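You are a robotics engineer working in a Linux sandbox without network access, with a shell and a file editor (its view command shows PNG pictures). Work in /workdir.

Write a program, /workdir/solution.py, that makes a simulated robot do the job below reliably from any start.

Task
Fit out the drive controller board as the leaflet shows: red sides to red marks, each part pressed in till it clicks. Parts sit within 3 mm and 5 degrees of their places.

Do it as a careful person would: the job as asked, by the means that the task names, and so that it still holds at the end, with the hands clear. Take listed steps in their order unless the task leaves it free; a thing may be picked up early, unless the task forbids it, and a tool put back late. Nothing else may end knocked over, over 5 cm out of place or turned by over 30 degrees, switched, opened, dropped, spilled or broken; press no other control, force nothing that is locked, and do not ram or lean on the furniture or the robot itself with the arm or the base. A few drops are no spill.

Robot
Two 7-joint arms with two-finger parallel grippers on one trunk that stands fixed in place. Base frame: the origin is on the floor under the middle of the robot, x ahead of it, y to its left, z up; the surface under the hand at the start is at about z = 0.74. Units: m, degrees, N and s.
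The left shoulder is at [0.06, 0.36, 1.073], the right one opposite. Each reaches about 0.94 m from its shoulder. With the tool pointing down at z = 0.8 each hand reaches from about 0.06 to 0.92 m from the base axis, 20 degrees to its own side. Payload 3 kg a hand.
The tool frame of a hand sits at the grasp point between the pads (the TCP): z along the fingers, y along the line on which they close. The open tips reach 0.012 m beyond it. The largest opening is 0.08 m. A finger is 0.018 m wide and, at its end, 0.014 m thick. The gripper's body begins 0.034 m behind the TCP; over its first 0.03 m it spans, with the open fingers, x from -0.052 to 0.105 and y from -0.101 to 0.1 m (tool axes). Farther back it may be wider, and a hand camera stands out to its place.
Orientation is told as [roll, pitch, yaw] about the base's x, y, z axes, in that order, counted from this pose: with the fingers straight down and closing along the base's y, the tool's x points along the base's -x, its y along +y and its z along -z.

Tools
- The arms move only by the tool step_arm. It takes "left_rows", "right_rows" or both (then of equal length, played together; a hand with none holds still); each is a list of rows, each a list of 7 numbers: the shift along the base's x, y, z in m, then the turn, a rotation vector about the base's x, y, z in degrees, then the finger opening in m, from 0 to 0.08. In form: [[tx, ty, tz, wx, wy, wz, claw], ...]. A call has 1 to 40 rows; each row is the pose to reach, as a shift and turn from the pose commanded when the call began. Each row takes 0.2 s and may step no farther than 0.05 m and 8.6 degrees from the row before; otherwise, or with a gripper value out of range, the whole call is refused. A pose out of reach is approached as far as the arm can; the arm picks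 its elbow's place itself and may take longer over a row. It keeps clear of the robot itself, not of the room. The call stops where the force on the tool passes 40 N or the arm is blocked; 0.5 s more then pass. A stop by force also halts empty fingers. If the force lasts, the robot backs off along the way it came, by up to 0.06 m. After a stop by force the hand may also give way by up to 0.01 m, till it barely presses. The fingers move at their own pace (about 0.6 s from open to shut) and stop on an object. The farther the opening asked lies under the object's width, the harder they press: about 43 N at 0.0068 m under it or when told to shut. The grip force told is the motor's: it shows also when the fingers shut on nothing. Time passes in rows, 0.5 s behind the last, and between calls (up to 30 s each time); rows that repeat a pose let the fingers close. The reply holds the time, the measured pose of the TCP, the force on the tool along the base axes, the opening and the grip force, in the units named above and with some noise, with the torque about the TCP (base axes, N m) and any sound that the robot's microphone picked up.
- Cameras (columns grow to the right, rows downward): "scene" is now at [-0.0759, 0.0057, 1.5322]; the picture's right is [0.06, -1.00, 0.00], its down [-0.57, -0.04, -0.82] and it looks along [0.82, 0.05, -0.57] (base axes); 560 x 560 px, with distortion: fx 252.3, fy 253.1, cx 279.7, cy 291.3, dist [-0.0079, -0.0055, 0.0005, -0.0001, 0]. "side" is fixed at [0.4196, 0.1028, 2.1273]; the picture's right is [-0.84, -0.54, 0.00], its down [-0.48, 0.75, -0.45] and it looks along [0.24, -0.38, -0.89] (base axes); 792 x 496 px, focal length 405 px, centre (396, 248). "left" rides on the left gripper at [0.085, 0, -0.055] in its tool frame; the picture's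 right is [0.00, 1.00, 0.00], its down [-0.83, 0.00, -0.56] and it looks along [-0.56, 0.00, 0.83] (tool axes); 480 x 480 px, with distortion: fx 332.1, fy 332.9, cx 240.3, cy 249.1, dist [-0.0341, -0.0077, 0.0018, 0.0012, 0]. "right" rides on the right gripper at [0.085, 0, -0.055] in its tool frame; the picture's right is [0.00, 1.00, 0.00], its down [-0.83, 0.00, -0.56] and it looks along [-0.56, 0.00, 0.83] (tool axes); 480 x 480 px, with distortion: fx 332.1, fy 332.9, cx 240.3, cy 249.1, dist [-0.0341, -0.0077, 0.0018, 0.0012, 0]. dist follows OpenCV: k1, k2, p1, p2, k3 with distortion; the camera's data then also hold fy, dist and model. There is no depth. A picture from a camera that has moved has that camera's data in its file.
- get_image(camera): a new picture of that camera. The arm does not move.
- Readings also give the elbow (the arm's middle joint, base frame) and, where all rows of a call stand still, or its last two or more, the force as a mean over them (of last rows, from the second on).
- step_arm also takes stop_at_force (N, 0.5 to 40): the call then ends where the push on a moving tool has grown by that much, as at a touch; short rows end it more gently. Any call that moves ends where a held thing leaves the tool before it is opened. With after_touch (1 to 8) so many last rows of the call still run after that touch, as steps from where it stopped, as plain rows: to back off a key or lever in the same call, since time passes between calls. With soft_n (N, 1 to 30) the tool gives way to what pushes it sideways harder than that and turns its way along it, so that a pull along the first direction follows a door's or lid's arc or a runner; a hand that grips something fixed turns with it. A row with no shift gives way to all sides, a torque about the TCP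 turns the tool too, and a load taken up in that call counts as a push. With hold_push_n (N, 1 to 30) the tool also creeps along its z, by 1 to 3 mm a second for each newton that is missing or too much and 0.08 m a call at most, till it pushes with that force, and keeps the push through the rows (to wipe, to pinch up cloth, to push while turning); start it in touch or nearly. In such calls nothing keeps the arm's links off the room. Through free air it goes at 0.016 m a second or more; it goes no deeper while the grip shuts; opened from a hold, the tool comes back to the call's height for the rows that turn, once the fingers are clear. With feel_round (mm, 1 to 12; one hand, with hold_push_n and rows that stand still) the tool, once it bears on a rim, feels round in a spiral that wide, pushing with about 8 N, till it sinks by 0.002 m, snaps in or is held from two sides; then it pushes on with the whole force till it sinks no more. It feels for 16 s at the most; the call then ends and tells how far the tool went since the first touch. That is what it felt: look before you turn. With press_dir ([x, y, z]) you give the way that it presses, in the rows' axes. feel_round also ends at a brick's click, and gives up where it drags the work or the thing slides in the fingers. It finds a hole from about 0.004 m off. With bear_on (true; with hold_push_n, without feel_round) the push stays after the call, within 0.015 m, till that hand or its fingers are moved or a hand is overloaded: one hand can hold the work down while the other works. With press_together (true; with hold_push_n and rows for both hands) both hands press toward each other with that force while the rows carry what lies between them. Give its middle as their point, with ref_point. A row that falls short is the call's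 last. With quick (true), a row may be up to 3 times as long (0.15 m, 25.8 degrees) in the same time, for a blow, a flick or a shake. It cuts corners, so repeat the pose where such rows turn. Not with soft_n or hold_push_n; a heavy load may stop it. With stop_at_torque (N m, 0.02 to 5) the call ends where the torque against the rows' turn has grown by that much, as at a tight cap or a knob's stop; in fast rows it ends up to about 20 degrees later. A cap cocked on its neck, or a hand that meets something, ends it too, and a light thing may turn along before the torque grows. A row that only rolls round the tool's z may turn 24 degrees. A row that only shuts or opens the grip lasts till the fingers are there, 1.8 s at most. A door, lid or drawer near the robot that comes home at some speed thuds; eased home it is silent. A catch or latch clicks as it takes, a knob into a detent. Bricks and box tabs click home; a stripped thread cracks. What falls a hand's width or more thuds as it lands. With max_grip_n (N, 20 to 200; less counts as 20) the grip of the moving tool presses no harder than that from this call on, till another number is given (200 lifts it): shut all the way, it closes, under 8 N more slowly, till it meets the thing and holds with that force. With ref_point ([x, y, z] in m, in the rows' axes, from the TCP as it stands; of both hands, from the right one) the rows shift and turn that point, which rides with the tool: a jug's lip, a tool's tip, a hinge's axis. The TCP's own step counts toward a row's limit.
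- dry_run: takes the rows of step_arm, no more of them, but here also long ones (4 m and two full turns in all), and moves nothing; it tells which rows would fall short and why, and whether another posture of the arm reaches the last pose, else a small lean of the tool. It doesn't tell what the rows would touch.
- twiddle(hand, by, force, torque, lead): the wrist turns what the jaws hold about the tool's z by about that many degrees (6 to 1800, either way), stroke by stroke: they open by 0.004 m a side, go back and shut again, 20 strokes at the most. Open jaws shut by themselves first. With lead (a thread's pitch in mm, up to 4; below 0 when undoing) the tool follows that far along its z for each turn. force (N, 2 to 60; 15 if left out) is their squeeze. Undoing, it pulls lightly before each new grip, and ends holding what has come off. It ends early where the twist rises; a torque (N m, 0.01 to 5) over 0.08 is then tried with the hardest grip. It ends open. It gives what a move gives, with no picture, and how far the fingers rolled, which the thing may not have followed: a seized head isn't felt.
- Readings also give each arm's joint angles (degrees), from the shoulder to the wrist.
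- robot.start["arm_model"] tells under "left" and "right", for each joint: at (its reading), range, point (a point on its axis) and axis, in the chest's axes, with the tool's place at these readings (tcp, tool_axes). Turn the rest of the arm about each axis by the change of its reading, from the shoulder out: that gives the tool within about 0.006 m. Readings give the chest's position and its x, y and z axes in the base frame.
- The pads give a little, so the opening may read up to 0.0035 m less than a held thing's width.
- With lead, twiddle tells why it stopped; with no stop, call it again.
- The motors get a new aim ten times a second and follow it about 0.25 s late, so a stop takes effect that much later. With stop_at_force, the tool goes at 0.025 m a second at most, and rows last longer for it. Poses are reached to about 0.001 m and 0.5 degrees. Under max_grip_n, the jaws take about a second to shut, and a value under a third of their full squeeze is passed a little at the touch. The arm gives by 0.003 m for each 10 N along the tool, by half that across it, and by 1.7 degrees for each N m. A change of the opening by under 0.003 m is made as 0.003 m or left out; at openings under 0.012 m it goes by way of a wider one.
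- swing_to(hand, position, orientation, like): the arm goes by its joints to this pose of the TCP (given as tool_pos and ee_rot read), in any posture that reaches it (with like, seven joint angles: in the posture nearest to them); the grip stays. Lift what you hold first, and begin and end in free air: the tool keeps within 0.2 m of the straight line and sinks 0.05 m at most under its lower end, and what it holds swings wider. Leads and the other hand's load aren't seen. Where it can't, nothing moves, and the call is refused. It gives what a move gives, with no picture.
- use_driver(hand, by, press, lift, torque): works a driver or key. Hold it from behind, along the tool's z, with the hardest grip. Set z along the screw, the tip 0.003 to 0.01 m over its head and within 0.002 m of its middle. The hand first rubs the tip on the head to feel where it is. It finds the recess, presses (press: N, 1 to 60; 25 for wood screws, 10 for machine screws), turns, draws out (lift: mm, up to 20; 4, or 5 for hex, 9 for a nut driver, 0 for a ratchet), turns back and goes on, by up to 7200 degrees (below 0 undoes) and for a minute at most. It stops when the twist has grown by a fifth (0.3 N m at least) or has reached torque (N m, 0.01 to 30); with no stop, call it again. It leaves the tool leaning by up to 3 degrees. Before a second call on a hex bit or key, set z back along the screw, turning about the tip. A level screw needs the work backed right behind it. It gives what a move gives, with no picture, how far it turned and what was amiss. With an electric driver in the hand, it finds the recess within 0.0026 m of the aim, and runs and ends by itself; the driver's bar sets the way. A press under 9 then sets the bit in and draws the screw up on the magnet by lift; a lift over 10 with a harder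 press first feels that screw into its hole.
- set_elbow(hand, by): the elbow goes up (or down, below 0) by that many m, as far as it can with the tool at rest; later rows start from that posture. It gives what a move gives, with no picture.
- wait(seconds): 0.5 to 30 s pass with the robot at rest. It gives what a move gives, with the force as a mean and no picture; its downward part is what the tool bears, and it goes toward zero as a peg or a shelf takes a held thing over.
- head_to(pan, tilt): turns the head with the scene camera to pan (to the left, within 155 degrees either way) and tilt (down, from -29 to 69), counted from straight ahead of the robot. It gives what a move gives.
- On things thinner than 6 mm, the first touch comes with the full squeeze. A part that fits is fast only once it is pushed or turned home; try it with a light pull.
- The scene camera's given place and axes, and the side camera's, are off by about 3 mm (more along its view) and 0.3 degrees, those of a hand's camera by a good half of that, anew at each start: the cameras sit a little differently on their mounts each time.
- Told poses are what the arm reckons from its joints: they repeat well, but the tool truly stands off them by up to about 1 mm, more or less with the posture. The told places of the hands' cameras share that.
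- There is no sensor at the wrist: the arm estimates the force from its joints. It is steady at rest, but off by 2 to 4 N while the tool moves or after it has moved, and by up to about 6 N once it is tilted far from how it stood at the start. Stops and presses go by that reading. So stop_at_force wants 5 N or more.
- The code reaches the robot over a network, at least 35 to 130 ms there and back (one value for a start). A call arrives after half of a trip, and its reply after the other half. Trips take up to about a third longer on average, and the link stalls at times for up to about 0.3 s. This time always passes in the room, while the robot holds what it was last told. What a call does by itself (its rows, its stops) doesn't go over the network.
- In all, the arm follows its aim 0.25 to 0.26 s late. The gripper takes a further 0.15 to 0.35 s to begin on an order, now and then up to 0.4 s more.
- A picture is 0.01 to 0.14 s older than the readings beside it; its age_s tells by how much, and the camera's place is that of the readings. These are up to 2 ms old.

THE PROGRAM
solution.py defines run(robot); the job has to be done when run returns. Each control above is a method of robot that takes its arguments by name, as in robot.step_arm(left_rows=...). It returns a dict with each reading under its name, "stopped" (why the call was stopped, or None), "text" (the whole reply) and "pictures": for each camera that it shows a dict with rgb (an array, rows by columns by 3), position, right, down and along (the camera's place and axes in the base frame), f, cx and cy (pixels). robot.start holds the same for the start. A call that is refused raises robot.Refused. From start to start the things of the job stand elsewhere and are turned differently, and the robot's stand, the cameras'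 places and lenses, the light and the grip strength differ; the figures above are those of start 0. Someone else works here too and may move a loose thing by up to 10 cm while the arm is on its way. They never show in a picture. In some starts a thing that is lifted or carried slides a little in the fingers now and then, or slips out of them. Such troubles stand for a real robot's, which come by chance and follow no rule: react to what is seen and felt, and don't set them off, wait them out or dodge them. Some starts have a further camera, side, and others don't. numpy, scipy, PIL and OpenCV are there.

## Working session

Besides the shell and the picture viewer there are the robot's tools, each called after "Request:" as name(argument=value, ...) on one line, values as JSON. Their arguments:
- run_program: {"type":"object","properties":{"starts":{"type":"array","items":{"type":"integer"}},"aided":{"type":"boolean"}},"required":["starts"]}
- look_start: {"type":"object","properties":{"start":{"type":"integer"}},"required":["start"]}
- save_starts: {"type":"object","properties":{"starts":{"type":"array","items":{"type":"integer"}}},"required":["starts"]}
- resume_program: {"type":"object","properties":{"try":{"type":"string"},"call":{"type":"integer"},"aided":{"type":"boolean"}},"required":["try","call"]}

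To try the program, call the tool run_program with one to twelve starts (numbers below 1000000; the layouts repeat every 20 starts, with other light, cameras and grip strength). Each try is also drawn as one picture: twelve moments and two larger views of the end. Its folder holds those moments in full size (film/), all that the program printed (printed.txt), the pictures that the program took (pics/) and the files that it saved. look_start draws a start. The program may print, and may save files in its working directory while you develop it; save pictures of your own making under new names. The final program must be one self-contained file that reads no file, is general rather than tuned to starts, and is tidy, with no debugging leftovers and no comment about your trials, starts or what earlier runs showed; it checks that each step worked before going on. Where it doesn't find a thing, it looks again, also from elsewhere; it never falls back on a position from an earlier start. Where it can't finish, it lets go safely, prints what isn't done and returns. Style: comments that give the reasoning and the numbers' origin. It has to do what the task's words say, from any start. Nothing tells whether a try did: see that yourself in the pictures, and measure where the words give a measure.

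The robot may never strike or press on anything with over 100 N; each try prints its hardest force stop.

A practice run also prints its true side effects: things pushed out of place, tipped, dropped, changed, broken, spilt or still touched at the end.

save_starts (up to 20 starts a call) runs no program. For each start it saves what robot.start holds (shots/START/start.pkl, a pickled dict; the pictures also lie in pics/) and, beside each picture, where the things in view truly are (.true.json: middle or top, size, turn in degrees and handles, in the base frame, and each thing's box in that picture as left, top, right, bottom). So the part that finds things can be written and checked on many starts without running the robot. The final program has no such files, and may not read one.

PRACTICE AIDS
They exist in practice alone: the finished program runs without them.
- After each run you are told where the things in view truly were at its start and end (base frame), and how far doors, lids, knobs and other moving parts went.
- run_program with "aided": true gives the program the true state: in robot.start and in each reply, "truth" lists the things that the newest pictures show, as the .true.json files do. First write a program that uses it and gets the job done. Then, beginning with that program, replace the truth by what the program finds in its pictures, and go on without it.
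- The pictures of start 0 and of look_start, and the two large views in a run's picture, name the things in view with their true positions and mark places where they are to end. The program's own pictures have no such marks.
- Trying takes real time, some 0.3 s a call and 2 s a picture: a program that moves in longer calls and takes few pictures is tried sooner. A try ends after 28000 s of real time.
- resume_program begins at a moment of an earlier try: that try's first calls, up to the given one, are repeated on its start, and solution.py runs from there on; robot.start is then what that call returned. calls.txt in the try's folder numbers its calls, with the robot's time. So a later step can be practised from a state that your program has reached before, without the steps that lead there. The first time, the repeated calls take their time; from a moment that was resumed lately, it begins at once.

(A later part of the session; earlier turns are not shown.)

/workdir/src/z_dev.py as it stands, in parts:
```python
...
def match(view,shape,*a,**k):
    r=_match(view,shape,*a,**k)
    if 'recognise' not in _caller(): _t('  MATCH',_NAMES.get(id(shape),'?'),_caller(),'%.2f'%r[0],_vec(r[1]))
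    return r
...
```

View /workdir/runs/007_start16/film.png

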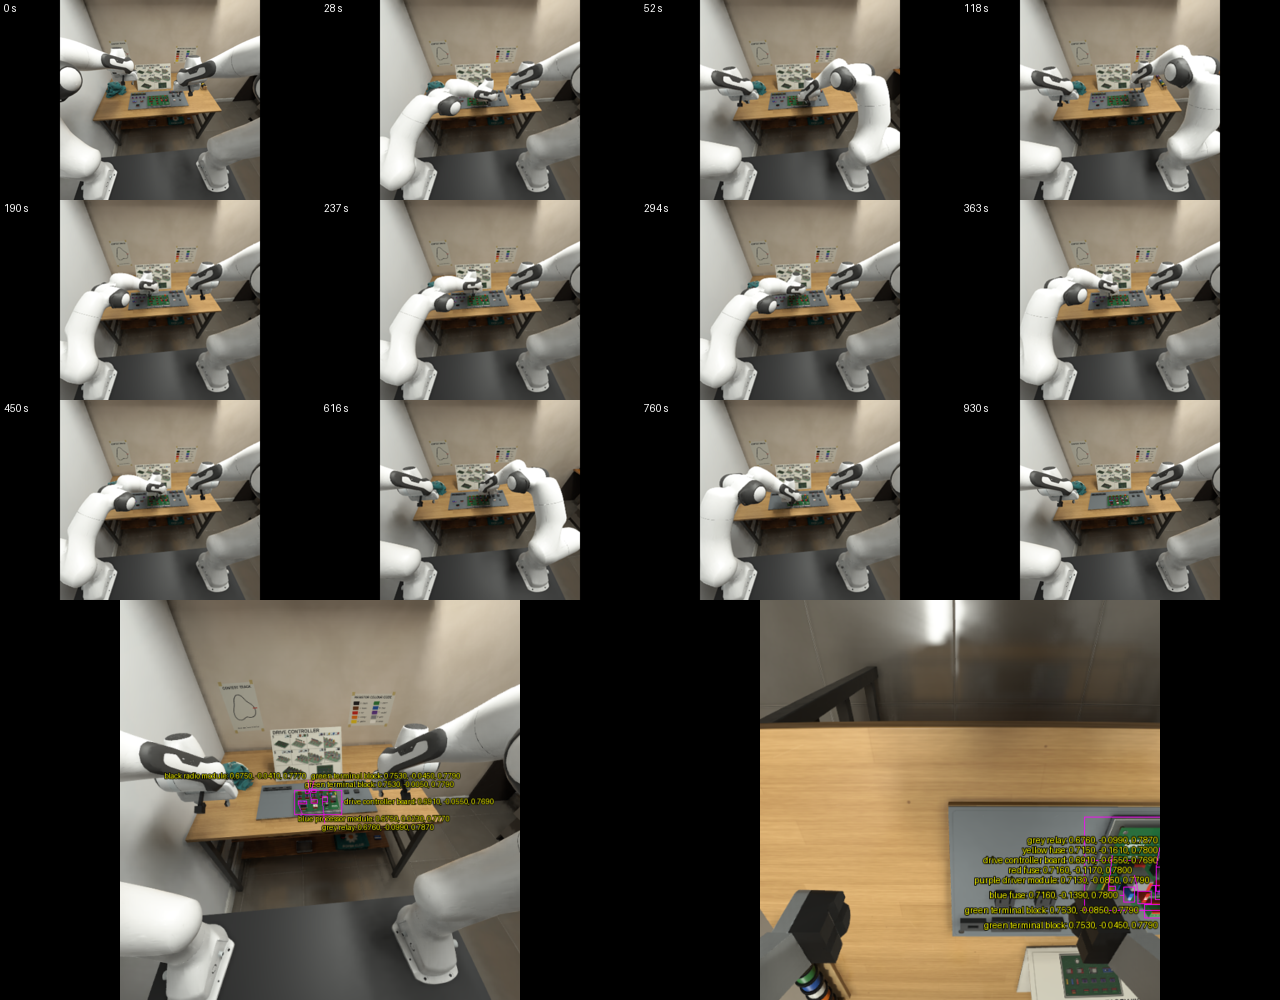

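```bash
cd /workdir; cat > dev/pushes.py <<'E'
import re,sys
z0=None
for l in open(f'/workdir/runs/{sys.argv[1]}/trace.txt'):
    l=l.rstrip()
    if l.startswith('====='): print('\n'+l[6:],end=' '); z0=None
    if l.startswith('  !'): print(l[2:],end=' ')
    m=re.match(r'\s+#(\d+) t\d+ \w (\S+) pos \[(.*?)\] d \[(.*?)\] \[(.*?)\] F \[(.*?)\] gap (\S+)(.*)',l)
    if m:
        p=[float(x) for x in m[3].split()]; F=[float(x) for x in m[6].split(',')]
        if m[2].startswith('land'): print('L',end=''); z0=p
        if m[2].startswith('grip<pick') or m[2].startswith('grip<take'): print('gap',m[7],end=' ')
        if m[2].startswith('push') and z0: print(' %s%.1f:%.0f%s'%('P' if 'press' in m[2] else '',z0[2]-p[2],F[2],'*(%.0f,%.0f)'%(F[0],F[1]) if 'snap' in m[8] else ''),end='')
        if m[2].startswith('relax'): print(' | ',end='')
print()
E
python dev/pushes.py 007_start16; ls -l --time-style=full-iso runs/006*/calls.txt runs/007*/calls.txt; grep SURVEY runs/007_start16/trace.txt | cut -c1-60; ls -l --time-style=full-iso runs/007_start16/pics | awk '{print $7,$9}' | sed -n '2~16p'; grep -E "FIT BOARD" runs/007_start16/trace.txt | cut -c13-140 | sed -n '1,14p;40,50p'
```

```text
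PACK #25 gap 15.2 L 3.8:2 7.4:2 7.7:6 7.8:10 7.9:12 8.2:17 9.0:19*(1,-2) | 
MOTOR 1 #50 gap 20.3 LL 3.3:2 7.3:3 7.6:8 7.7:10 7.8:14 8.0:18 8.1:21 8.9:22*(2,-0) | 
MOTOR 2 #80 gap 20.3 LLL 2.2:8 2.2:12 | LL 1.5:6 1.5:11 | LLLLL 3.3:4 6.1:3 7.8:5 7.8:8 7.9:12 8.0:16 8.1:19 9.1:20*(4,0) | 
MOTOR 3 #123 gap 20.3 LLLLL 2.2:5 3.5:7 7.6:4 8.1:8 8.2:10 8.3:12 9.1:16*(3,0) | 
MOTOR 4 #150 gap 20.3 LLLL 2.8:5 7.0:3 8.3:6 8.4:9 8.5:12 8.6:14 8.7:18 8.9:21 9.6:24*(2,2) | 
DRIVE 1 #178 gap 8.2 LLL 1.8:6 2.3:10 | LL 1.4:6 2.2:9 2.6:14 2.7:18 2.8:21 4.7:21 4.9:25 7.8:25*(-5,1) | 
DRIVE 2 #211 gap 8.2 L 2.4:4 2.8:8 | LLL 1.9:6 2.9:8 3.3:12 4.5:15 6.9:15*(-2,-1) | 
DRIVE 3 #240 gap 8.2 LLL 1.7:5 2.3:7 2.6:11 3.0:16 4.3:18 4.6:21 7.8:18*(-1,-2) | 
DRIVE 4 #265 gap 8.2 L 1.9:6 2.6:9 2.8:11 3.1:15 3.1:20 3.1:22 4.6:22 5.0:26 7.9:25*(-1,1) | 
10 A #290 gap 4.3 LLL 2.7:3 2.9:10 | LL 2.6:4 3.1:8 | LLL 2.7:4 2.7:10 | LL 3.2:4 4.5:8 5.1:11 6.5:12 6.5:16 9.0:16*(0,-0) | 
15 A #337 gap 4.3 LLL 2.3:5 3.3:10 3.5:13 3.8:18 3.7:22 8.3:18*(-2,-1) | 
20 A #361 gap 4.3 LLLLLL 3.2:5 3.6:10 | LLLLLL 2.9:5 3.3:9 | LLLL 3.2:3 3.3:10 | LLLLLL 2.8:4 3.5:9 4.9:10 6.4:12 8.1:13*(1,-0) | 
RADIO #418 gap 32.8 LL 2.1:4 3.2:10 3.5:13 3.7:16 5.0:17 7.8:16*(-1,1) | 
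PROCESSOR #442 gap 44.5 L 2.7:5 3.6:8 5.1:11 5.7:14 8.4:14*(4,-0) | 
DISPLAY #463 gap 38.6 L 1.7:5 2.7:10 2.7:14 2.8:18 4.2:20 4.9:23 7.2:23*(-3,2) | 
GYRO #486 gap 20.7 LL 1.9:5 2.5:9 2.6:13 3.0:18 5.1:19 | L P2.7:2 P4.9:3 P6.2:7 P6.6:11 P6.6:14 P7.0:19 P8.1:20*(-2,-4)
RELAY 1 #520 gap 22.2 LL 3.3:4 3.7:9 | LLL 3.3:5 4.6:9 4.9:12 5.7:16 6.4:19 7.1:22 10.8:20*(-2,-2) | 
RELAY 2 #552 gap 22.2 LLLL 2.5:5 3.4:8 4.2:12 4.8:15 5.5:19 7.5:20 9.8:20*(-1,-1) | 
SPEED #578 gap 19.1 LLLLL 4.3:2 8.1:2 10.5:1 11.5:4 11.6:9 11.7:12 12.6:15*(1,-2) | 
-rw-r--r-- 1 agent agent  6240 1970-01-01 00:00:00.000000000 +0000 runs/006_start0/calls.txt
-rw-r--r-- 1 agent agent  1213 1970-01-01 00:00:00.000000000 +0000 runs/006_start12/calls.txt
-rw-r--r-- 1 agent agent  6240 1970-01-01 00:00:00.000000000 +0000 runs/006_start13/calls.txt
-rw-r--r-- 1 agent agent  6244 1970-01-01 00:00:00.000000000 +0000 runs/006_start15/calls.txt
-rw-r--r-- 1 agent agent  6244 1970-01-01 00:00:00.000000000 +0000 runs/006_start5/calls.txt
-rw-r--r-- 1 agent agent  6241 1970-01-01 00:00:00.000000000 +0000 runs/006_start9/calls.txt
-rw-r--r-- 1 agent agent 12695 1970-01-01 00:00:00.000000000 +0000 runs/007_start16/calls.txt
  SURVEY 31s [('yellow fuse', [824.0, -292.0, 753.0], 90), (
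  SURVEY 24s [('yellow fuse', [824.0, -292.0, 753.0], 90), (
  SURVEY 35s [('yellow fuse', [824.0, -292.0, 753.0], 90), (
00:00:00.000000000 000_left.json
00:00:00.000000000 022_right.json
00:00:00.000000000 066_right.json
00:00:00.000000000 110_left.json
00:00:00.000000000 178_left.json
00:00:00.000000000 242_left.json
00:00:00.000000000 283_left.json
00:00:00.000000000 337_right.json
00:00:00.000000000 400_right.json
00:00:00.000000000 462_left.json
00:00:00.000000000 508_left.json
00:00:00.000000000 567_right.json
00:00:00.000000000 625_right.json
find_board<run [0] d [ 0.05  0.14 -0.   -0.08 -5.23  6.97] sup 0.89 at [686.77 -55.42 771.97]
calibrate<run [1] d [-0.08  0.08 -0.15  0.9   3.4  -4.45] sup 0.95 at [691.67 -53.31 767.52]
calibrate<run [2] d [ 0.13  0.03 -0.19  2.61  1.14 -4.  ] sup 0.93 at [693.92 -55.02 767.96]
calibrate<run [3] d [-0.22 -0.21 -0.13 -1.67  1.26 -4.13] sup 0.92 at [689.54 -55.24 767.84]
calibrate<run [4] d [ 0.02  0.07  0.15 -1.73 -4.27  4.68] sup 0.93 at [687.49 -55.29 772.67]
calibrate<run [5] d [ 0.16  0.13  0.15 -4.9  -0.62  4.56] sup 0.92 at [691.15 -50.62 772.56]
calibrate<run [6] d [-0.09 -0.15  0.2   3.08 -0.73  4.56] sup 0.91 at [691.01 -60.1  772.55]
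measure<insert [10] d [-0.03  0.03 -0.02 -0.23  0.05 -0.04] sup 0.68 at [692.05 -55.13 767.89]
inspect<do [11] d [-0.02  0.    0.02 -0.07 -0.48  0.08] sup 0.80 at [691.57 -55.05 767.97]
measure<insert [16] d [-0.02 -0.03 -0.15  0.32  0.15  0.13] sup 0.93 at [691.72 -55.37 768.1 ]
inspect<do [17] d [-0.04 -0.02  0.06  0.1  -0.56 -0.24] sup 0.96 at [691.16 -55.48 767.86]
measure<insert [20] d [-0.   -0.01  0.01 -0.3   0.38  0.38] sup 0.91 at [691.54 -55.18 768.25]
measure<insert [21] d [-0.04 -0.02 -0.08  0.14 -0.16 -0.1 ] sup 0.92 at [691.38 -55.31 768.15]
measure<insert [22] d [ 0.01 -0.01  0.   -0.12  0.2   0.16] sup 0.89 at [691.57 -55.2  768.3 ]
measure<insert [66] d [ 0.02  0.   -0.01  0.26  0.01 -0.27] sup 0.72 at [691.29 -55.57 767.78]
inspect<do [67] d [-0.01 -0.03 -0.04 -0.12 -0.1   0.35] sup 0.78 at [691.2  -55.46 768.14]
measure<insert [70] d [-0.03  0.02 -0.11 -0.01  0.06  0.1 ] sup 0.86 at [691.26 -55.45 768.24]
inspect<do [71] d [-0.   -0.05  0.02  0.28 -0.29 -0.01] sup 0.90 at [690.97 -55.73 768.23]
measure<insert [74] d [ 0.02  0.01 -0.01 -0.17 -0.19  0.04] sup 0.90 at [690.78 -55.56 768.27]
inspect<do [75] d [-0.02 -0.01  0.04  0.02  0.13  0.01] sup 0.93 at [690.91 -55.58 768.28]
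measure<insert [78] d [-0.03 -0.01 -0.05 -0.01  0.06 -0.43] sup 0.86 at [690.97 -55.58 767.85]
inspect<do [79] d [ 0.06  0.   -0.01  0.21 -0.4   0.49] sup 0.93 at [690.57 -55.79 768.34]
measure<insert [82] d [ 0.01  0.    0.09 -0.29  0.6  -0.59] sup 0.72 at [691.18 -55.5  767.75]
inspect<do [83] d [ 0.    0.01  0.02 -0.09  0.14  0.11] sup 0.80 at [691.32 -55.4  767.86]
measure<insert [86] d [ 0.02  0.04 -0.03 -0.08  0.1   0.04] sup 0.76 at [691.41 -55.33 767.9 ]
```

```bash
cd /workdir && ls && cat mk.sh && wc src/*.py && cat src/a_vision.py
```

```text
__pycache__
dev
mk.sh
pics
runs
shots
solution.py
src
start0
truth_all.txt
#!/bin/sh
# mk.sh [final]
cd /workdir; cat src/a_vision.py src/b_kit.py src/c_arm.py src/d_job.py > solution.py
[ "$1" = final ] || cat src/z_dev.py >> solution.py
python -m py_compile solution.py
  309  2207 16635 src/a_vision.py
  100   917  6126 src/b_kit.py
  118   647  5268 src/c_arm.py
  333  1951 15917 src/d_job.py
   63   222  3198 src/z_dev.py
  923  5944 47144 total
"""Fits out the drive controller board as its leaflet shows.

Board and parts are modelled as coloured boxes and cylinders. A model is found in a
hand camera's picture by correlation and then fitted to the picture's edges. Each
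part is measured again in the fingers, in one picture with its socket, set onto the
socket lightly and only pressed once it is felt to go in.

Lengths are in mm, angles in degrees, forces in N. A pose is a 4 x 4 matrix.
"""
from dataclasses import dataclass

import cv2
import numpy as np
from numpy.linalg import inv, norm
from scipy.optimize import least_squares
from scipy.spatial.transform import Rotation


# ------------------------------------------------------------------ poses

def frame(turn=(0, 0, 0), shift=(0, 0, 0)):
    pose = np.eye(4)
    pose[:3, :3] = Rotation.from_rotvec(turn, degrees=True).as_matrix()
    pose[:3, 3] = shift
    return pose


def shifted(x=0., y=0., z=0.):
    return frame(shift=(x, y, z))


def turn_of(pose):
    return Rotation.from_matrix(pose[:3, :3]).as_rotvec(degrees=True)


def yaw_of(pose):
    return np.degrees(np.arctan2(pose[1, 0] - pose[0, 1], pose[0, 0] + pose[1, 1]))


def apply(pose, points):
    return np.asarray(points) @ pose[:3, :3].T + pose[:3, 3]


def turned(pose, turn, about):
    """The pose turned about a point, both given in the base frame."""
    return frame(turn, about) @ frame(shift=-np.asarray(about, float)) @ pose


def wrap(angle, period=360):
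    return (angle + period / 2) % period - period / 2


# ------------------------------------------------------------------ models

# Brightness and two colour differences. Brightness counts less, since shadow and glare change it.
OPPONENT = np.array([[.2, .2, .2], [.707, -.707, 0], [.408, .408, -.816]], np.float32)
# Colours of upward faces as the hand cameras show them; upright faces are darker by SIDE_LIGHT.
COLOURS = {name: np.float32(rgb) @ OPPONENT.T for name, rgb in dict(
    red=(200, 40, 35), black=(35, 35, 35), dark=(60, 60, 60), grey=(125, 125, 125),
    steel=(165, 165, 160), white=(205, 205, 200), gold=(190, 150, 50), mat=(95, 100, 105),
    board=(30, 90, 45), green=(60, 165, 70), orange=(220, 110, 30), yellow=(210, 180, 35),
    blue=(35, 75, 170), navy=(25, 45, 115), purple=(100, 45, 135), teal=(25, 135, 140)).items()}
SIDE_LIGHT = .6


def box(colour, x, y, width, depth, bottom, top, *traits):
    """One solid of a model. Traits: 'round' (a cylinder), 'vague' (its edges aren't used)."""
    return colour, (x - width / 2, y - depth / 2, bottom), (x + width / 2, y + depth / 2, top), traits


class Shape:
    """A model made of solids, with sample points along their edges."""

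    def __init__(self, solids):
        self.colour = np.array([COLOURS[solid[0]] for solid in solids])
        self.low, self.high = (np.array([solid[i] for solid in solids], float) for i in (1, 2))
        self.round = np.flatnonzero(['round' in solid[3] for solid in solids])
        self.sharp = np.flatnonzero(['vague' not in solid[3] for solid in solids])
        self.bounds = np.array([self.low.min(0), self.high.max(0)])
        self.middle = self.bounds.mean(0)
        self.corners = np.array(np.meshgrid(*self.bounds.T)).reshape(3, -1).T
        self.fixed_edges = [edge for i in self.sharp for edge in self._edges_of(i)]

    def _edges_of(self, i):
        """Runs of (points, tangents, solid), a point each mm. A decal has only its top edges."""
        low, size = self.low[i], self.high[i] - self.low[i]
        levels = (1,) if size[2] < .3 else (0, 1)
        if i in self.round:
            angle = np.linspace(0, 2 * np.pi, int(np.pi * size[0]), endpoint=False)
            cos, sin = np.cos(angle), np.sin(angle)
            for z in levels:
                yield low + size * np.c_[.5 + cos / 2, .5 + sin / 2, z + 0 * cos], np.c_[-sin, cos, 0 * cos], i
            return
        for axis in np.flatnonzero(size > 1.5):
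            count = max(1, int((size[axis] - 1) / (1 if size[axis] < 100 else 3)))
            first, second = (k for k in range(3) if k != axis)
            for a in (0, 1):
                for b in levels if second == 2 else (0, 1):
                    share = np.empty((count, 3))
                    share[:, axis] = .5 + ((np.arange(count) + .5) / count - .5) * (1 - 1 / size[axis])
                    share[:, first], share[:, second] = a, b
                    yield low + size * share, np.tile(np.eye(3)[axis], (count, 1)), i

    def edges(self, eye):
        """All edge points with their tangents and solids, the cylinders' flanks as seen from eye."""
        runs = list(self.fixed_edges)
        for i in np.intersect1d(self.round, self.sharp):
            middle, size = (self.low[i] + self.high[i]) / 2, self.high[i] - self.low[i]
            away = eye[:2] - middle[:2]
            z = np.arange(self.low[i, 2] + 1, self.high[i, 2] - .5)
            for sign in (-1, 1) if len(z) and norm(away) > size[0] else ():
                angle = np.arctan2(away[1], away[0]) + sign * np.arccos(size[0] / 2 / norm(away))
                place = middle[:2] + size[0] / 2 * np.array([np.cos(angle), np.sin(angle)])
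                runs.append((np.c_[np.tile(place, (len(z), 1)), z], np.tile([0, 0, 1.], (len(z), 1)), i))
        return (np.vstack([run[0] for run in runs]), np.vstack([run[1] for run in runs]),
                np.concatenate([np.full(len(run[0]), run[2]) for run in runs]))

    def cast(self, pose, eye, rays):
        """For rays from eye (base frame): distance to the first hit (or inf), its solid and colour."""
        eye, rays = apply(inv(pose), eye), (rays @ pose[:3, :3]).astype(np.float32)
        rays[np.abs(rays) < 1e-9] = 1e-9
        ends = [(side - eye).astype(np.float32).T[:, :, None] / rays.T[:, None] for side in (self.low, self.high)]
        enter, leave = np.minimum(*ends), np.maximum(*ends)
        for i in self.round:
            offset = eye[:2] - (self.low[i, :2] + self.high[i, :2]) / 2
            a, b = (rays[:, :2] ** 2).sum(1), rays[:, :2] @ offset
            root = b * b - a * (offset @ offset - (self.high[i, 0] - self.low[i, 0]) ** 2 / 4)
            enter[:2, i] = np.where(root > 0, (-b - np.sqrt(np.abs(root))) / a, np.inf)
            leave[:2, i] = (-b + np.sqrt(np.abs(root))) / a
        distance = enter.max(0)
        distance[(distance > leave.min(0)) | (distance < 0)] = np.inf
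        solid, each = distance.argmin(0), np.arange(len(rays))
        light = SIDE_LIGHT + (1 - SIDE_LIGHT) * np.abs(pose[2, enter[:, solid, each].argmax(0)])
        return distance[solid, each], solid, self.colour[solid] * light[:, None].astype(np.float32)


def fingers(gap):
    """Both fingers in the tool frame: tips of 18 x 14 mm and their shanks, with a margin."""
    return Shape([box('black', 0, side * (gap / 2 + out), width, thick, back, tip, 'vague')
                  for side in (-1, 1)
                  for out, width, thick, back, tip in ((7.4, 20, 15.6, -11, 12.8), (13, 24, 18, -60, -5))])


# ------------------------------------------------------------------ pictures

class View:
    """A hand camera's picture, with the poses of the camera and the tool that go with it."""

    def __init__(self, picture, tool, mount, gap):
        self.image = picture['rgb'].astype(np.float32) @ OPPONENT.T
        self.focal = np.array([picture['f'], picture.get('fy', picture['f'])])
        self.centre = np.array([picture['cx'], picture['cy']])
        self.distortion = picture.get('dist', (0,) * 5)
        self.tool, self.camera, self.fingers = tool, tool @ mount, fingers(gap)
        self.eye = self.camera[:3, 3]

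    def project(self, points):
        local = apply(inv(self.camera), points)
        x, y = (local[..., i] / np.maximum(local[..., 2], 1) for i in (0, 1))
        k1, k2, p1, p2, k3 = self.distortion
        r2 = np.minimum(x * x + y * y, 2)  # the lens model folds back far outside the picture
        radial = 1 + r2 * (k1 + r2 * (k2 + r2 * k3))
        return self.centre + self.focal * np.stack([x * radial + 2 * p1 * x * y + p2 * (r2 + 2 * x * x),
                                                    y * radial + 2 * p2 * x * y + p1 * (r2 + 2 * y * y)], -1)

    def inside(self, pixels, margin=6):
        return ((pixels > margin) & (pixels < np.array(self.image.shape[1::-1]) - 1 - margin)).all(-1)

    def rays(self, points):
        rays = points.reshape(-1, 3) - self.eye
        return rays / norm(rays, axis=1)[:, None]

    def shows(self, points):
        """Which points lie in the picture and not behind a finger."""
        free = np.isinf(self.fingers.cast(self.tool, self.eye, self.rays(points))[0])
        return self.inside(self.project(points)) & free.reshape(points.shape[:-1])

    def sample(self, pixels):
        return cv2.remap(self.image, pixels.astype(np.float32), None, cv2.INTER_CUBIC,
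                         borderMode=cv2.BORDER_REPLICATE)


def plane_grid(low, high, z, cell):
    x, y = np.meshgrid(*(np.arange(a, b, cell) for a, b in zip(low, high)), indexing='ij')
    return np.stack([x, y, np.full_like(x, z)], -1)


def paint(view, shape, pose, points, ground, others=()):
    """The colours that the camera should see toward these points, and where they are the shape's."""
    rays = view.rays(points)
    distance, _, colour = shape.cast(pose, view.eye, rays)
    own = np.isfinite(distance)
    colour[~own] = COLOURS[ground]
    for other, other_pose in others:
        nearer, _, other_colour = other.cast(other_pose, view.eye, rays)
        front = nearer < distance
        colour[front], distance[front], own[front] = other_colour[front], nearer[front], False
    return colour.reshape(points.shape), own.reshape(points.shape[:-1])


def match(view, shape, poses, radius, cell, ground='mat', pad=None):
    """Slides each of these poses up to radius over the level and returns (correlation, pose) of the best.

    Picture and model are both projected onto the level plane through the shape's middle. The
    model's picture takes in a rim of background, which holds the pad that it may stand in.
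    """
    rim = 3
    z = apply(poses[0], shape.middle)[2]
    corners = np.vstack([apply(pose, shape.corners) for pose in poses]) - view.eye
    outline = view.eye[:2] + corners[:, :2] * ((z - view.eye[2]) / np.minimum(corners[:, 2:], -10))
    steps = int(np.ceil(radius / cell))
    border = (steps + rim + 1) * cell
    whole = plane_grid(outline.min(0) - border, outline.max(0) + border, z, cell)
    inner = whole[steps:whole.shape[0] - steps, steps:whole.shape[1] - steps]
    seen = cv2.GaussianBlur(view.sample(view.project(whole)), (0, 0), .6)
    best = 0., poses[0]
    for pose in poses:
        colour, own = paint(view, shape, pose, inner, ground, [(pad, pose)] if pad else ())
        mask = cv2.dilate(own.astype(np.float32), np.ones((2 * rim + 1,) * 2, np.uint8))
        model = cv2.GaussianBlur(colour, (0, 0), .9)
        model = (model - (model * mask[..., None]).sum((0, 1)) / mask.sum()) * mask[..., None]
        sums = cv2.filter2D(np.dstack([seen, (seen ** 2).sum(2)]), -1, mask, anchor=(0, 0))
        sums = sums[:2 * steps + 1, :2 * steps + 1]
        spread = sums[..., 3] - (sums[..., :3] ** 2).sum(2) / mask.sum()
        # A likeness with under half of the model's contrast is grain or shading, so it is marked down.
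        energy = (model ** 2).sum()
        score = cv2.matchTemplate(seen, model, cv2.TM_CCORR) / np.sqrt(energy * np.maximum(spread, energy / 4))
        peak = np.unravel_index(score.argmax(), score.shape)
        if score[peak] > best[0]:
            best = float(score[peak]), shifted(*(np.array(peak) - steps) * cell) @ pose
    return best


def visible_edges(view, shape, pose, others, ground):
    """The edge points that the camera can see: (points, tangents, across, expected colour step)."""
    points, tangents, solids = shape.edges(apply(inv(pose), view.eye))
    world = apply(pose, points)
    across = np.cross(view.rays(world), tangents @ pose[:3, :3].T)
    keep = view.inside(view.project(world)) & (norm(across, axis=1) > .25)
    points, tangents, solids, world = points[keep], tangents[keep], solids[keep], world[keep]
    across = across[keep] / norm(across[keep], axis=1)[:, None]
    # A ray a quarter mm to either side of each point tells what meets at that edge.
    rays = view.rays(np.stack([world + across / 4, world - across / 4]))
    distance, hit, colour = shape.cast(pose, view.eye, rays)
    own = np.isfinite(distance) & (hit == np.tile(solids, 2))
    colour[np.isinf(distance)] = COLOURS[ground]
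    for other, other_pose in [*others, (view.fingers, view.tool)]:
        nearer, _, other_colour = other.cast(other_pose, view.eye, rays)
        front = nearer < distance
        colour[front], distance[front], own[front] = other_colour[front], nearer[front], False
    step = np.subtract(*colour.reshape(2, -1, 3))
    keep = (np.abs(distance.reshape(2, -1).min(0) - norm(world - view.eye, axis=1)) < 1.2) & \
        own.reshape(2, -1).any(0) & ~front.reshape(2, -1).any(0) & (norm(step, axis=1) > 8)
    return points[keep], tangents[keep], (across @ pose[:3, :3])[keep], step[keep]


def edge_offsets(view, pixels, normals, step, reach):
    """How far along its normal each edge really lies (pixels), and how clear it is (0 to 1)."""
    places = np.arange(-reach - 1.5, reach + 1.6, .5)
    line = pixels[:, None] + places[:, None] * normals[:, None]
    along = normals[:, None, ::-1] * (1, -1)
    contrast = norm(step, axis=1)[:, None]
    profile = (sum(view.sample(line + k * along) for k in (-1, 0, 1)) * (step / contrast)[:, None]).sum(2) / 3
    slope = (profile[:, 3:-1] - profile[:, 1:-3]) / 2 + (profile[:, 4:] - profile[:, :-4]) / 4
    before, here, after, places = slope[:, :-2], slope[:, 1:-1], slope[:, 2:], places[3:-3]
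    # Among slopes of the expected colour the nearer one wins; more than the expected contrast earns nothing.
    merit = np.where((here >= before) & (here > after),
                     np.minimum(here, .6 * contrast) * np.exp(-.75 * (places / reach) ** 2), 0)
    pick = np.arange(len(merit)), merit.argmax(1)
    before, here, after = before[pick], here[pick], after[pick]
    clear = np.where(merit[pick] > 0, np.clip((here - 2) / 12, 0, 1), 0)
    offset = places[pick[1]] + (before - after) / 4 / np.minimum(before - 2 * here + after, -1e-6)
    return np.where(clear > 0, offset, 0), clear


def fit(shape, views, prior, sigma, start=None, reach=4, others=(), ground='mat', in_hand=False):
    """Fits a pose to the edges in these views; returns it with the share of edges that bear it out.

    sigma tells how well the prior is known: three turns, three shifts, in the shape's axes. With
    in_hand, poses are in the tool's frame. An edge is found to about half a pixel, but some thirty
    points along it err alike, so each counts as if it were good to three pixels.
    """
    pose, support = (prior if start is None else start), 0.
    stiffness = np.diag((3 / np.array(sigma, float)) ** 2)
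    for k, span in enumerate(np.maximum(2, reach * np.array([1, .8, .6, .5, .4, 0, 0]))):
        worlds = [view.tool @ pose if in_hand else pose for view in views]
        if k % 3 == 0 and k < 6:
            edges = [visible_edges(view, shape, world, others, ground) for view, world in zip(views, worlds)]
        strayed = inv(prior) @ pose
        normal, right = stiffness.copy(), -stiffness @ np.r_[turn_of(strayed), strayed[:3, 3]]
        found = [[]]
        for view, world, (points, tangents, across, step) in zip(views, worlds, edges):
            if not len(points):
                continue
            pixels = view.project(apply(world, points))
            slopes = np.stack([view.project(apply(world, points + axis / 100)) - pixels for axis in np.eye(3)], 2) * 100
            normals = np.einsum('nij,nj->ni', slopes, tangents)[:, ::-1] * (1, -1)
            normals *= (np.sign(np.einsum('nij,nj,ni->n', slopes, across, normals)) / norm(normals, axis=1))[:, None]
            offset, clear = edge_offsets(view, pixels, normals, step, span)
            weight = clear / (1 + (offset / (.45 * span)) ** 2) ** 2
            pull = np.einsum('nij,ni->nj', slopes, normals)
            jacobian = np.c_[np.radians(np.cross(points, pull)), pull]
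            normal += jacobian.T @ (jacobian * weight[:, None])
            right += jacobian.T @ (weight * offset)
            found.append((clear > .1) & (np.abs(offset) < 1))
        change = np.linalg.solve(normal, right)
        pose = pose @ frame(change[:3], change[3:])
        support = np.concatenate(found).sum() / max(20, sum(map(len, found)))
    return pose, support
```

```bash
cd /workdir && cat src/b_kit.py src/c_arm.py
```

```text
# ------------------------------------------------------------------ the kit
# Sizes were measured in close pictures. A part's origin is the middle of its foot, the board's the
# middle of its top; x runs to the right and y away from someone who reads the board's print.

PITCH = 2.54       # of header pins
HEADER_TOP = 8.2
MAT = -17.         # the mat's level under the board's top


@dataclass(eq=False)
class Kind:
    name: str
    shape: Shape
    socket: list          # solids of its socket, about the socket's middle
    rim: float            # height of the socket's mouth over the board
    depth: float          # how far the foot goes into it
    width: float          # between the faces that are gripped, along x
    tips: float           # height of the fingertips over the foot when gripped
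    press_at: tuple       # (x, z) of the spot on top that takes a push
    grip_x: float = 0.    # middle between the gripped faces
    room: float = 99.     # how far it goes in before the fingertips meet the socket
    pad: Shape = None     # the foam that it is stored in
    raised: float = 0.    # height of its foot over the mat in that foam
    period: float = 360.  # turn after which it is the same again


def module(name, colour, length, depth, pins, rows, fittings, press_at, **grip):
    """A small circuit board on two rows of pins. The red row is the near one."""
    solids = [box(colour, 0, 0, length, depth, 8.4, 10.1), box('red', 0, 1.25 - depth / 2, length, 2.5, 10.1, 10.12)]
    socket = []
    for y, row_colour in ((-rows / 2, 'red'), (rows / 2, 'black')):
        solids.append(box(row_colour, 0, y, pins * PITCH, PITCH, 6, 8.4))
        socket.append(box(row_colour, 0, y, pins * PITCH + 1.9, 4.15, 0, HEADER_TOP))
    solids += [box('gold', (i - (pins - 1) / 2) * PITCH, -rows / 2, .7, .7, 0, 6) for i in range(pins)]
    # The thin edge has to lie well inside the pads, or they squeeze it out.
    grip = {'width': length, 'tips': 4., **grip}
    return Kind(name, Shape(solids + fittings), socket, HEADER_TOP, 6., press_at=press_at, **grip)


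def foam(height):
    return Shape([box('black', 0, 0, 29, 24, -2, height)])


def terminal(colour, ways):
    width = ways * 5.08 + .8
    solids = [box(colour, 0, 0, width, 12.4, 7.5, 19.7), box('red', 0, -4.55, width - .6, 3.55, 15.1, 19.8),
              box(colour, 0, -1, width - 1, 7, 0, 7.5)]
    solids += [box('steel', (i - (ways - 1) / 2) * 5.08, .6, 3.55, 3.55, 19.7, 19.9, 'round') for i in range(ways)]
    socket = [box(colour, 0, 0, width + 3.9, 10.8, 0, 8.5), box('red', 0, -6.3, width + 3.9, 1.85, 0, 7.8),
              box('black', 0, 0, width + 1.3, 8, 8.5, 8.52, 'vague')]
    return Kind(f'{colour} terminal block', Shape(solids), socket, 8.5, 7.5, width, 11., (0, 19.7),
                pad=foam(7.), raised=1.)


def fuse(colour):
    solids = [box(colour, 0, 0, 5.4, 19.1, 18.3, 19.5), box(colour, 0, 0, 4.2, 18.5, 7.3, 18.3),
              box('grey', 0, 0, .7, 14, 0, 7.3, 'vague')]
    socket = [box('dark', 0, 0, 7, 21.9, 1.25, 8.7), box(colour, 0, 0, 10.2, 25.25, 0, 1.25),
              box('black', 0, 0, 3.3, 16.8, 8.7, 8.72)]
    return Kind(f'{colour} fuse', Shape(solids), socket, 8.7, 7., 5.3, 10., (0, 19.4),
                pad=foam(7.2), raised=2., period=180.)


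DRIVER = module('driver', 'purple', 20.35, 15.2, 8, 12.6, [box('navy', 0, 0, 9, 9, 10.1, 18.85)], (0, 18.85),
                width=9., tips=11.)
PROCESSOR = module('processor', 'blue', 44, 17.9, 15, 15.2,
                   [box('dark', -19.25, 0, 8.8, 7.4, 10.1, 13.58, 'vague'), box('steel', -19.25, 0, 8.8, 7.4, 13.58, 13.6),
                    box('white', 12, 0, 4, 5.9, 10.1, 12.4), box('black', 1.5, 0, 8.5, 8.5, 10.1, 11, 'round', 'vague')], (-2, 11))
RADIO = module('radio', 'black', 33.9, 21.8, 8, 19.2,
               [box('dark', -4.1, 0, 17.9, 14.8, 10.1, 13.08, 'vague'), box('steel', -4.1, 0, 17.9, 14.8, 13.08, 13.1),
                *[box('gold', 9.3 + 1.5 * i, 0, .8, 15, 10.1, 10.12, 'vague') for i in range(4)]], (0, 13.1))
DISPLAY = module('display', 'teal', 40.1, 25.8, 6, 23.25, [box('black', 0, 0, 33.9, 18.9, 10.1, 12.9)], (0, 12.9))
GYRO = module('gyro', 'white', 22.05, 17.9, 8, 15.2,
              [box('black', 0, 0, 5, 5, 10.1, 11.1), box('orange', 7, .9, 3.3, 5.9, 10.1, 12.5)], (0, 12.5), room=3.5)
GREEN_TERMINAL, ORANGE_TERMINAL = terminal('green', 4), terminal('orange', 3)
RELAY = Kind('relay', Shape([box('grey', 0, 0, 22.45, 15.1, 9.4, 34), box('red', -8.5, 0, 4.1, 12.9, 34, 34.02),
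                             box('grey', -7, 0, .9, 11, 0, 9.4, 'vague'), box('grey', 7, 0, .9, 6.5, 0, 9.4, 'vague')]),
             [box('red', -7.05, 0, 14.1, 20.15, 0, 10.85), box('dark', 7.05, 0, 14.1, 20.15, 0, 10.85),
              box('black', -7, 0, 2.6, 13.2, 10.85, 10.87), box('black', 7, 0, 2.6, 8.8, 10.85, 10.87)],
             10.85, 8.6, 22.5, 18., (0, 34), pad=foam(9.3), raised=2.)
KNOB = Kind('knob', Shape([box('black', 0, 0, 19, 19, 0, 16, 'round'), box('steel', 0, 0, 15, 15, 16, 16.25, 'round')]),
            [box('grey', 0, 0, 12.6, 12.6, 0, 5.48, 'vague'), box('steel', 0, 0, 12.6, 12.6, 5.48, 5.5),
             box('grey', 0, 0, 5.5, 5.5, 5.5, 20.5, 'round', 'vague')],
            20.5, 11.8, 19., 4., (0, 16.25), period=1.)

# The leaflet's steps in their order: (kind, label, x, y on the board).
STEPS = [(ORANGE_TERMINAL, 'PACK', 84, 60.1),
         *[(GREEN_TERMINAL, f'MOTOR {i + 1}', 40 * i - 90, 60.1) for i in range(4)],
         *[(DRIVER, f'DRIVE {i + 1}', 40 * i - 90, 22) for i in range(4)],
         (fuse('red'), '10 A', 62, 24), (fuse('blue'), '15 A', 84, 24), (fuse('yellow'), '20 A', 106, 24),
         (RADIO, 'RADIO', -14, -16), (PROCESSOR, 'PROCESSOR', -78, -16),
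         (DISPLAY, 'DISPLAY', -72, -53), (GYRO, 'GYRO', -10, -53),
         (RELAY, 'RELAY 1', 44, -16), (RELAY, 'RELAY 2', 90, -16),
         (KNOB, 'SPEED', 50, -53)]

BOARD = Shape([box('board', 0, 0, 235.6, 151.6, -1.6, 0)] +
              [(colour, np.add(low, (x, y, 0)), np.add(high, (x, y, 0)), traits)
               for kind, _, x, y in STEPS for colour, low, high, traits in kind.socket])


# ------------------------------------------------------------------ the arms

TOOL_DOWN = np.diag([-1., 1, -1, 1])
TIP = 12.        # the fingertips lie this far beyond the TCP
WRIST = 207.     # and the wrist this far behind it (arm model)
REACH = 788.     # of the wrist from the shoulder, on the level; the arm is straight at about 806
SLANT = .17


def hand_pose(position, yaw=0.):
    return frame((0, 0, yaw), position) @ TOOL_DOWN


def raised(pose, by):
    return shifted(z=by) @ pose


def at_height(pose, z):
    return raised(pose, z - pose[2, 3])


class Arm:
    """One arm with its gripper and camera. It keeps track of the commanded pose, as rows count from it."""

    def __init__(self, robot, side):
        self.robot, self.side, self.reply = robot, side, robot.start
        self.aim, self.opening = self.tool, min(self.gap, 80)
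        self.outward = 1 if side == 'left' else -1
        self.shoulder = np.array([60., 360. * self.outward])
        self.mount = None

    def read(self, name):
        return np.array(self.reply[f'{self.side}_{name}'], float)

    @property
    def tool(self):
        turn = Rotation.from_euler('xyz', self.read('ee_rot'), degrees=True).as_rotvec(degrees=True)
        return frame(turn, self.read('tool_pos') * 1000) @ TOOL_DOWN

    @property
    def gap(self):
        return float(self.read('finger_gap')) * 1000

    @property
    def load(self):
        return float(self.read('contact_force')[2])

    def reaches(self, pose):
        return norm(apply(pose, (0, 0, -WRIST))[:2] - self.shoulder) <= REACH

    def look(self):
        picture = self.robot.get_image(camera=self.side)['pictures'][self.side]
        if self.mount is None:
            told = shifted(*np.array(picture['position']) * 1000)
            axes = np.array([picture['right'], picture['down'], picture['along']]).T
            told[:3, :3] = Rotation.from_matrix(axes).as_matrix()
            self.mount = inv(self.tool) @ told
        return View(picture, self.tool, self.mount, self.gap)

    def move(self, *goals, opening=None, step=40., rest=1, pressing=False, **options):
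        """Goes through these poses and tells whether it got there."""
        if opening is not None:
            self.opening = float(np.clip(opening, 0, 80))
        # Turns are counted from the hanging hand, so that the wrist never goes the long way round.
        ends = [np.r_[turn_of(pose @ TOOL_DOWN), pose[:3, 3]] for pose in (self.aim, *goals)]
        path = []
        for a, b in zip(ends, ends[1:]):
            count = int(np.ceil(max(norm(b[:3] - a[:3]) / 7, norm(b[3:] - a[3:]) / step, 1)))
            path += [frame(row[:3], row[3:]) @ TOOL_DOWN for row in np.linspace(a, b, count + 1)[1:]]
        path += path[-1:] * rest
        for first in range(0, len(path), 24):  # 24 rows of 7 degrees stay under half a turn
            poses = path[first:first + 24]
            rows = [[*(pose[:3, 3] - self.aim[:3, 3]) / 1000, *turn_of(pose @ inv(self.aim)), self.opening / 1000]
                    for pose in poses]
            self.reply = self.robot.step_arm(**{f'{self.side}_rows': np.array(rows).tolist()}, **options)
            self.aim = poses[-1]
            # A stop, or a pose out of reach, leaves the command where the hand is.
            if self.reply['stopped'] or not pressing and norm(self.tool[:3, 3] - self.aim[:3, 3]) > 2.5:
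                self.aim = self.tool
                return False
        return True

    def grip(self, opening):
        """Moves only the fingers, and gives them time to get there."""
        self.move(self.aim, opening=opening, rest=3, pressing=True)

    def land(self, goal, point, within):
        """Comes down to a pose so that a point of the tool frame is within so many mm of its place.

        Every approach ends about 0.3 mm off at random, and friction swallows small corrections.
        So the approach is repeated, less the mean error so far, till one of them ends well.
        """
        spot, bias = apply(goal, point), np.zeros(6)
        for count in range(1, 11):
            aim = shifted(*-bias[3:]) @ turned(goal, -bias[:3], spot)
            self.move(raised(aim, 8), aim, step=4)
            error = np.r_[turn_of(self.tool @ inv(goal)), apply(self.tool, point) - spot]
            if norm(error[3:5]) < within * (1 + count / 12) and norm(error[:3]) < .7:
                break
            bias += error / (count + .4)

    def push(self, line, by):
        """Lowers the command along the upright through the pose line; tells whether a click was heard.

        Held back by the work, the arm springs: 2 N for each mm that the command runs ahead. It also
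        tries to straighten, which would shove the board, so the command slants toward the shoulder.
        """
        z = self.aim[2, 3] - by
        ahead = self.tool[2, 3] - z if self.load > 4 else 0
        inward = (self.shoulder - line[:2, 3]) / norm(self.shoulder - line[:2, 3])
        self.move(shifted(*inward * SLANT * max(ahead, 0)) @ at_height(line, z), step=1.5, rest=2, pressing=True)
        return 'snap' in self.reply['text'] or 'click' in self.reply['text']

    def relax(self):
        """Takes the push off without lifting."""
        self.move(self.tool, step=4, pressing=True)
```

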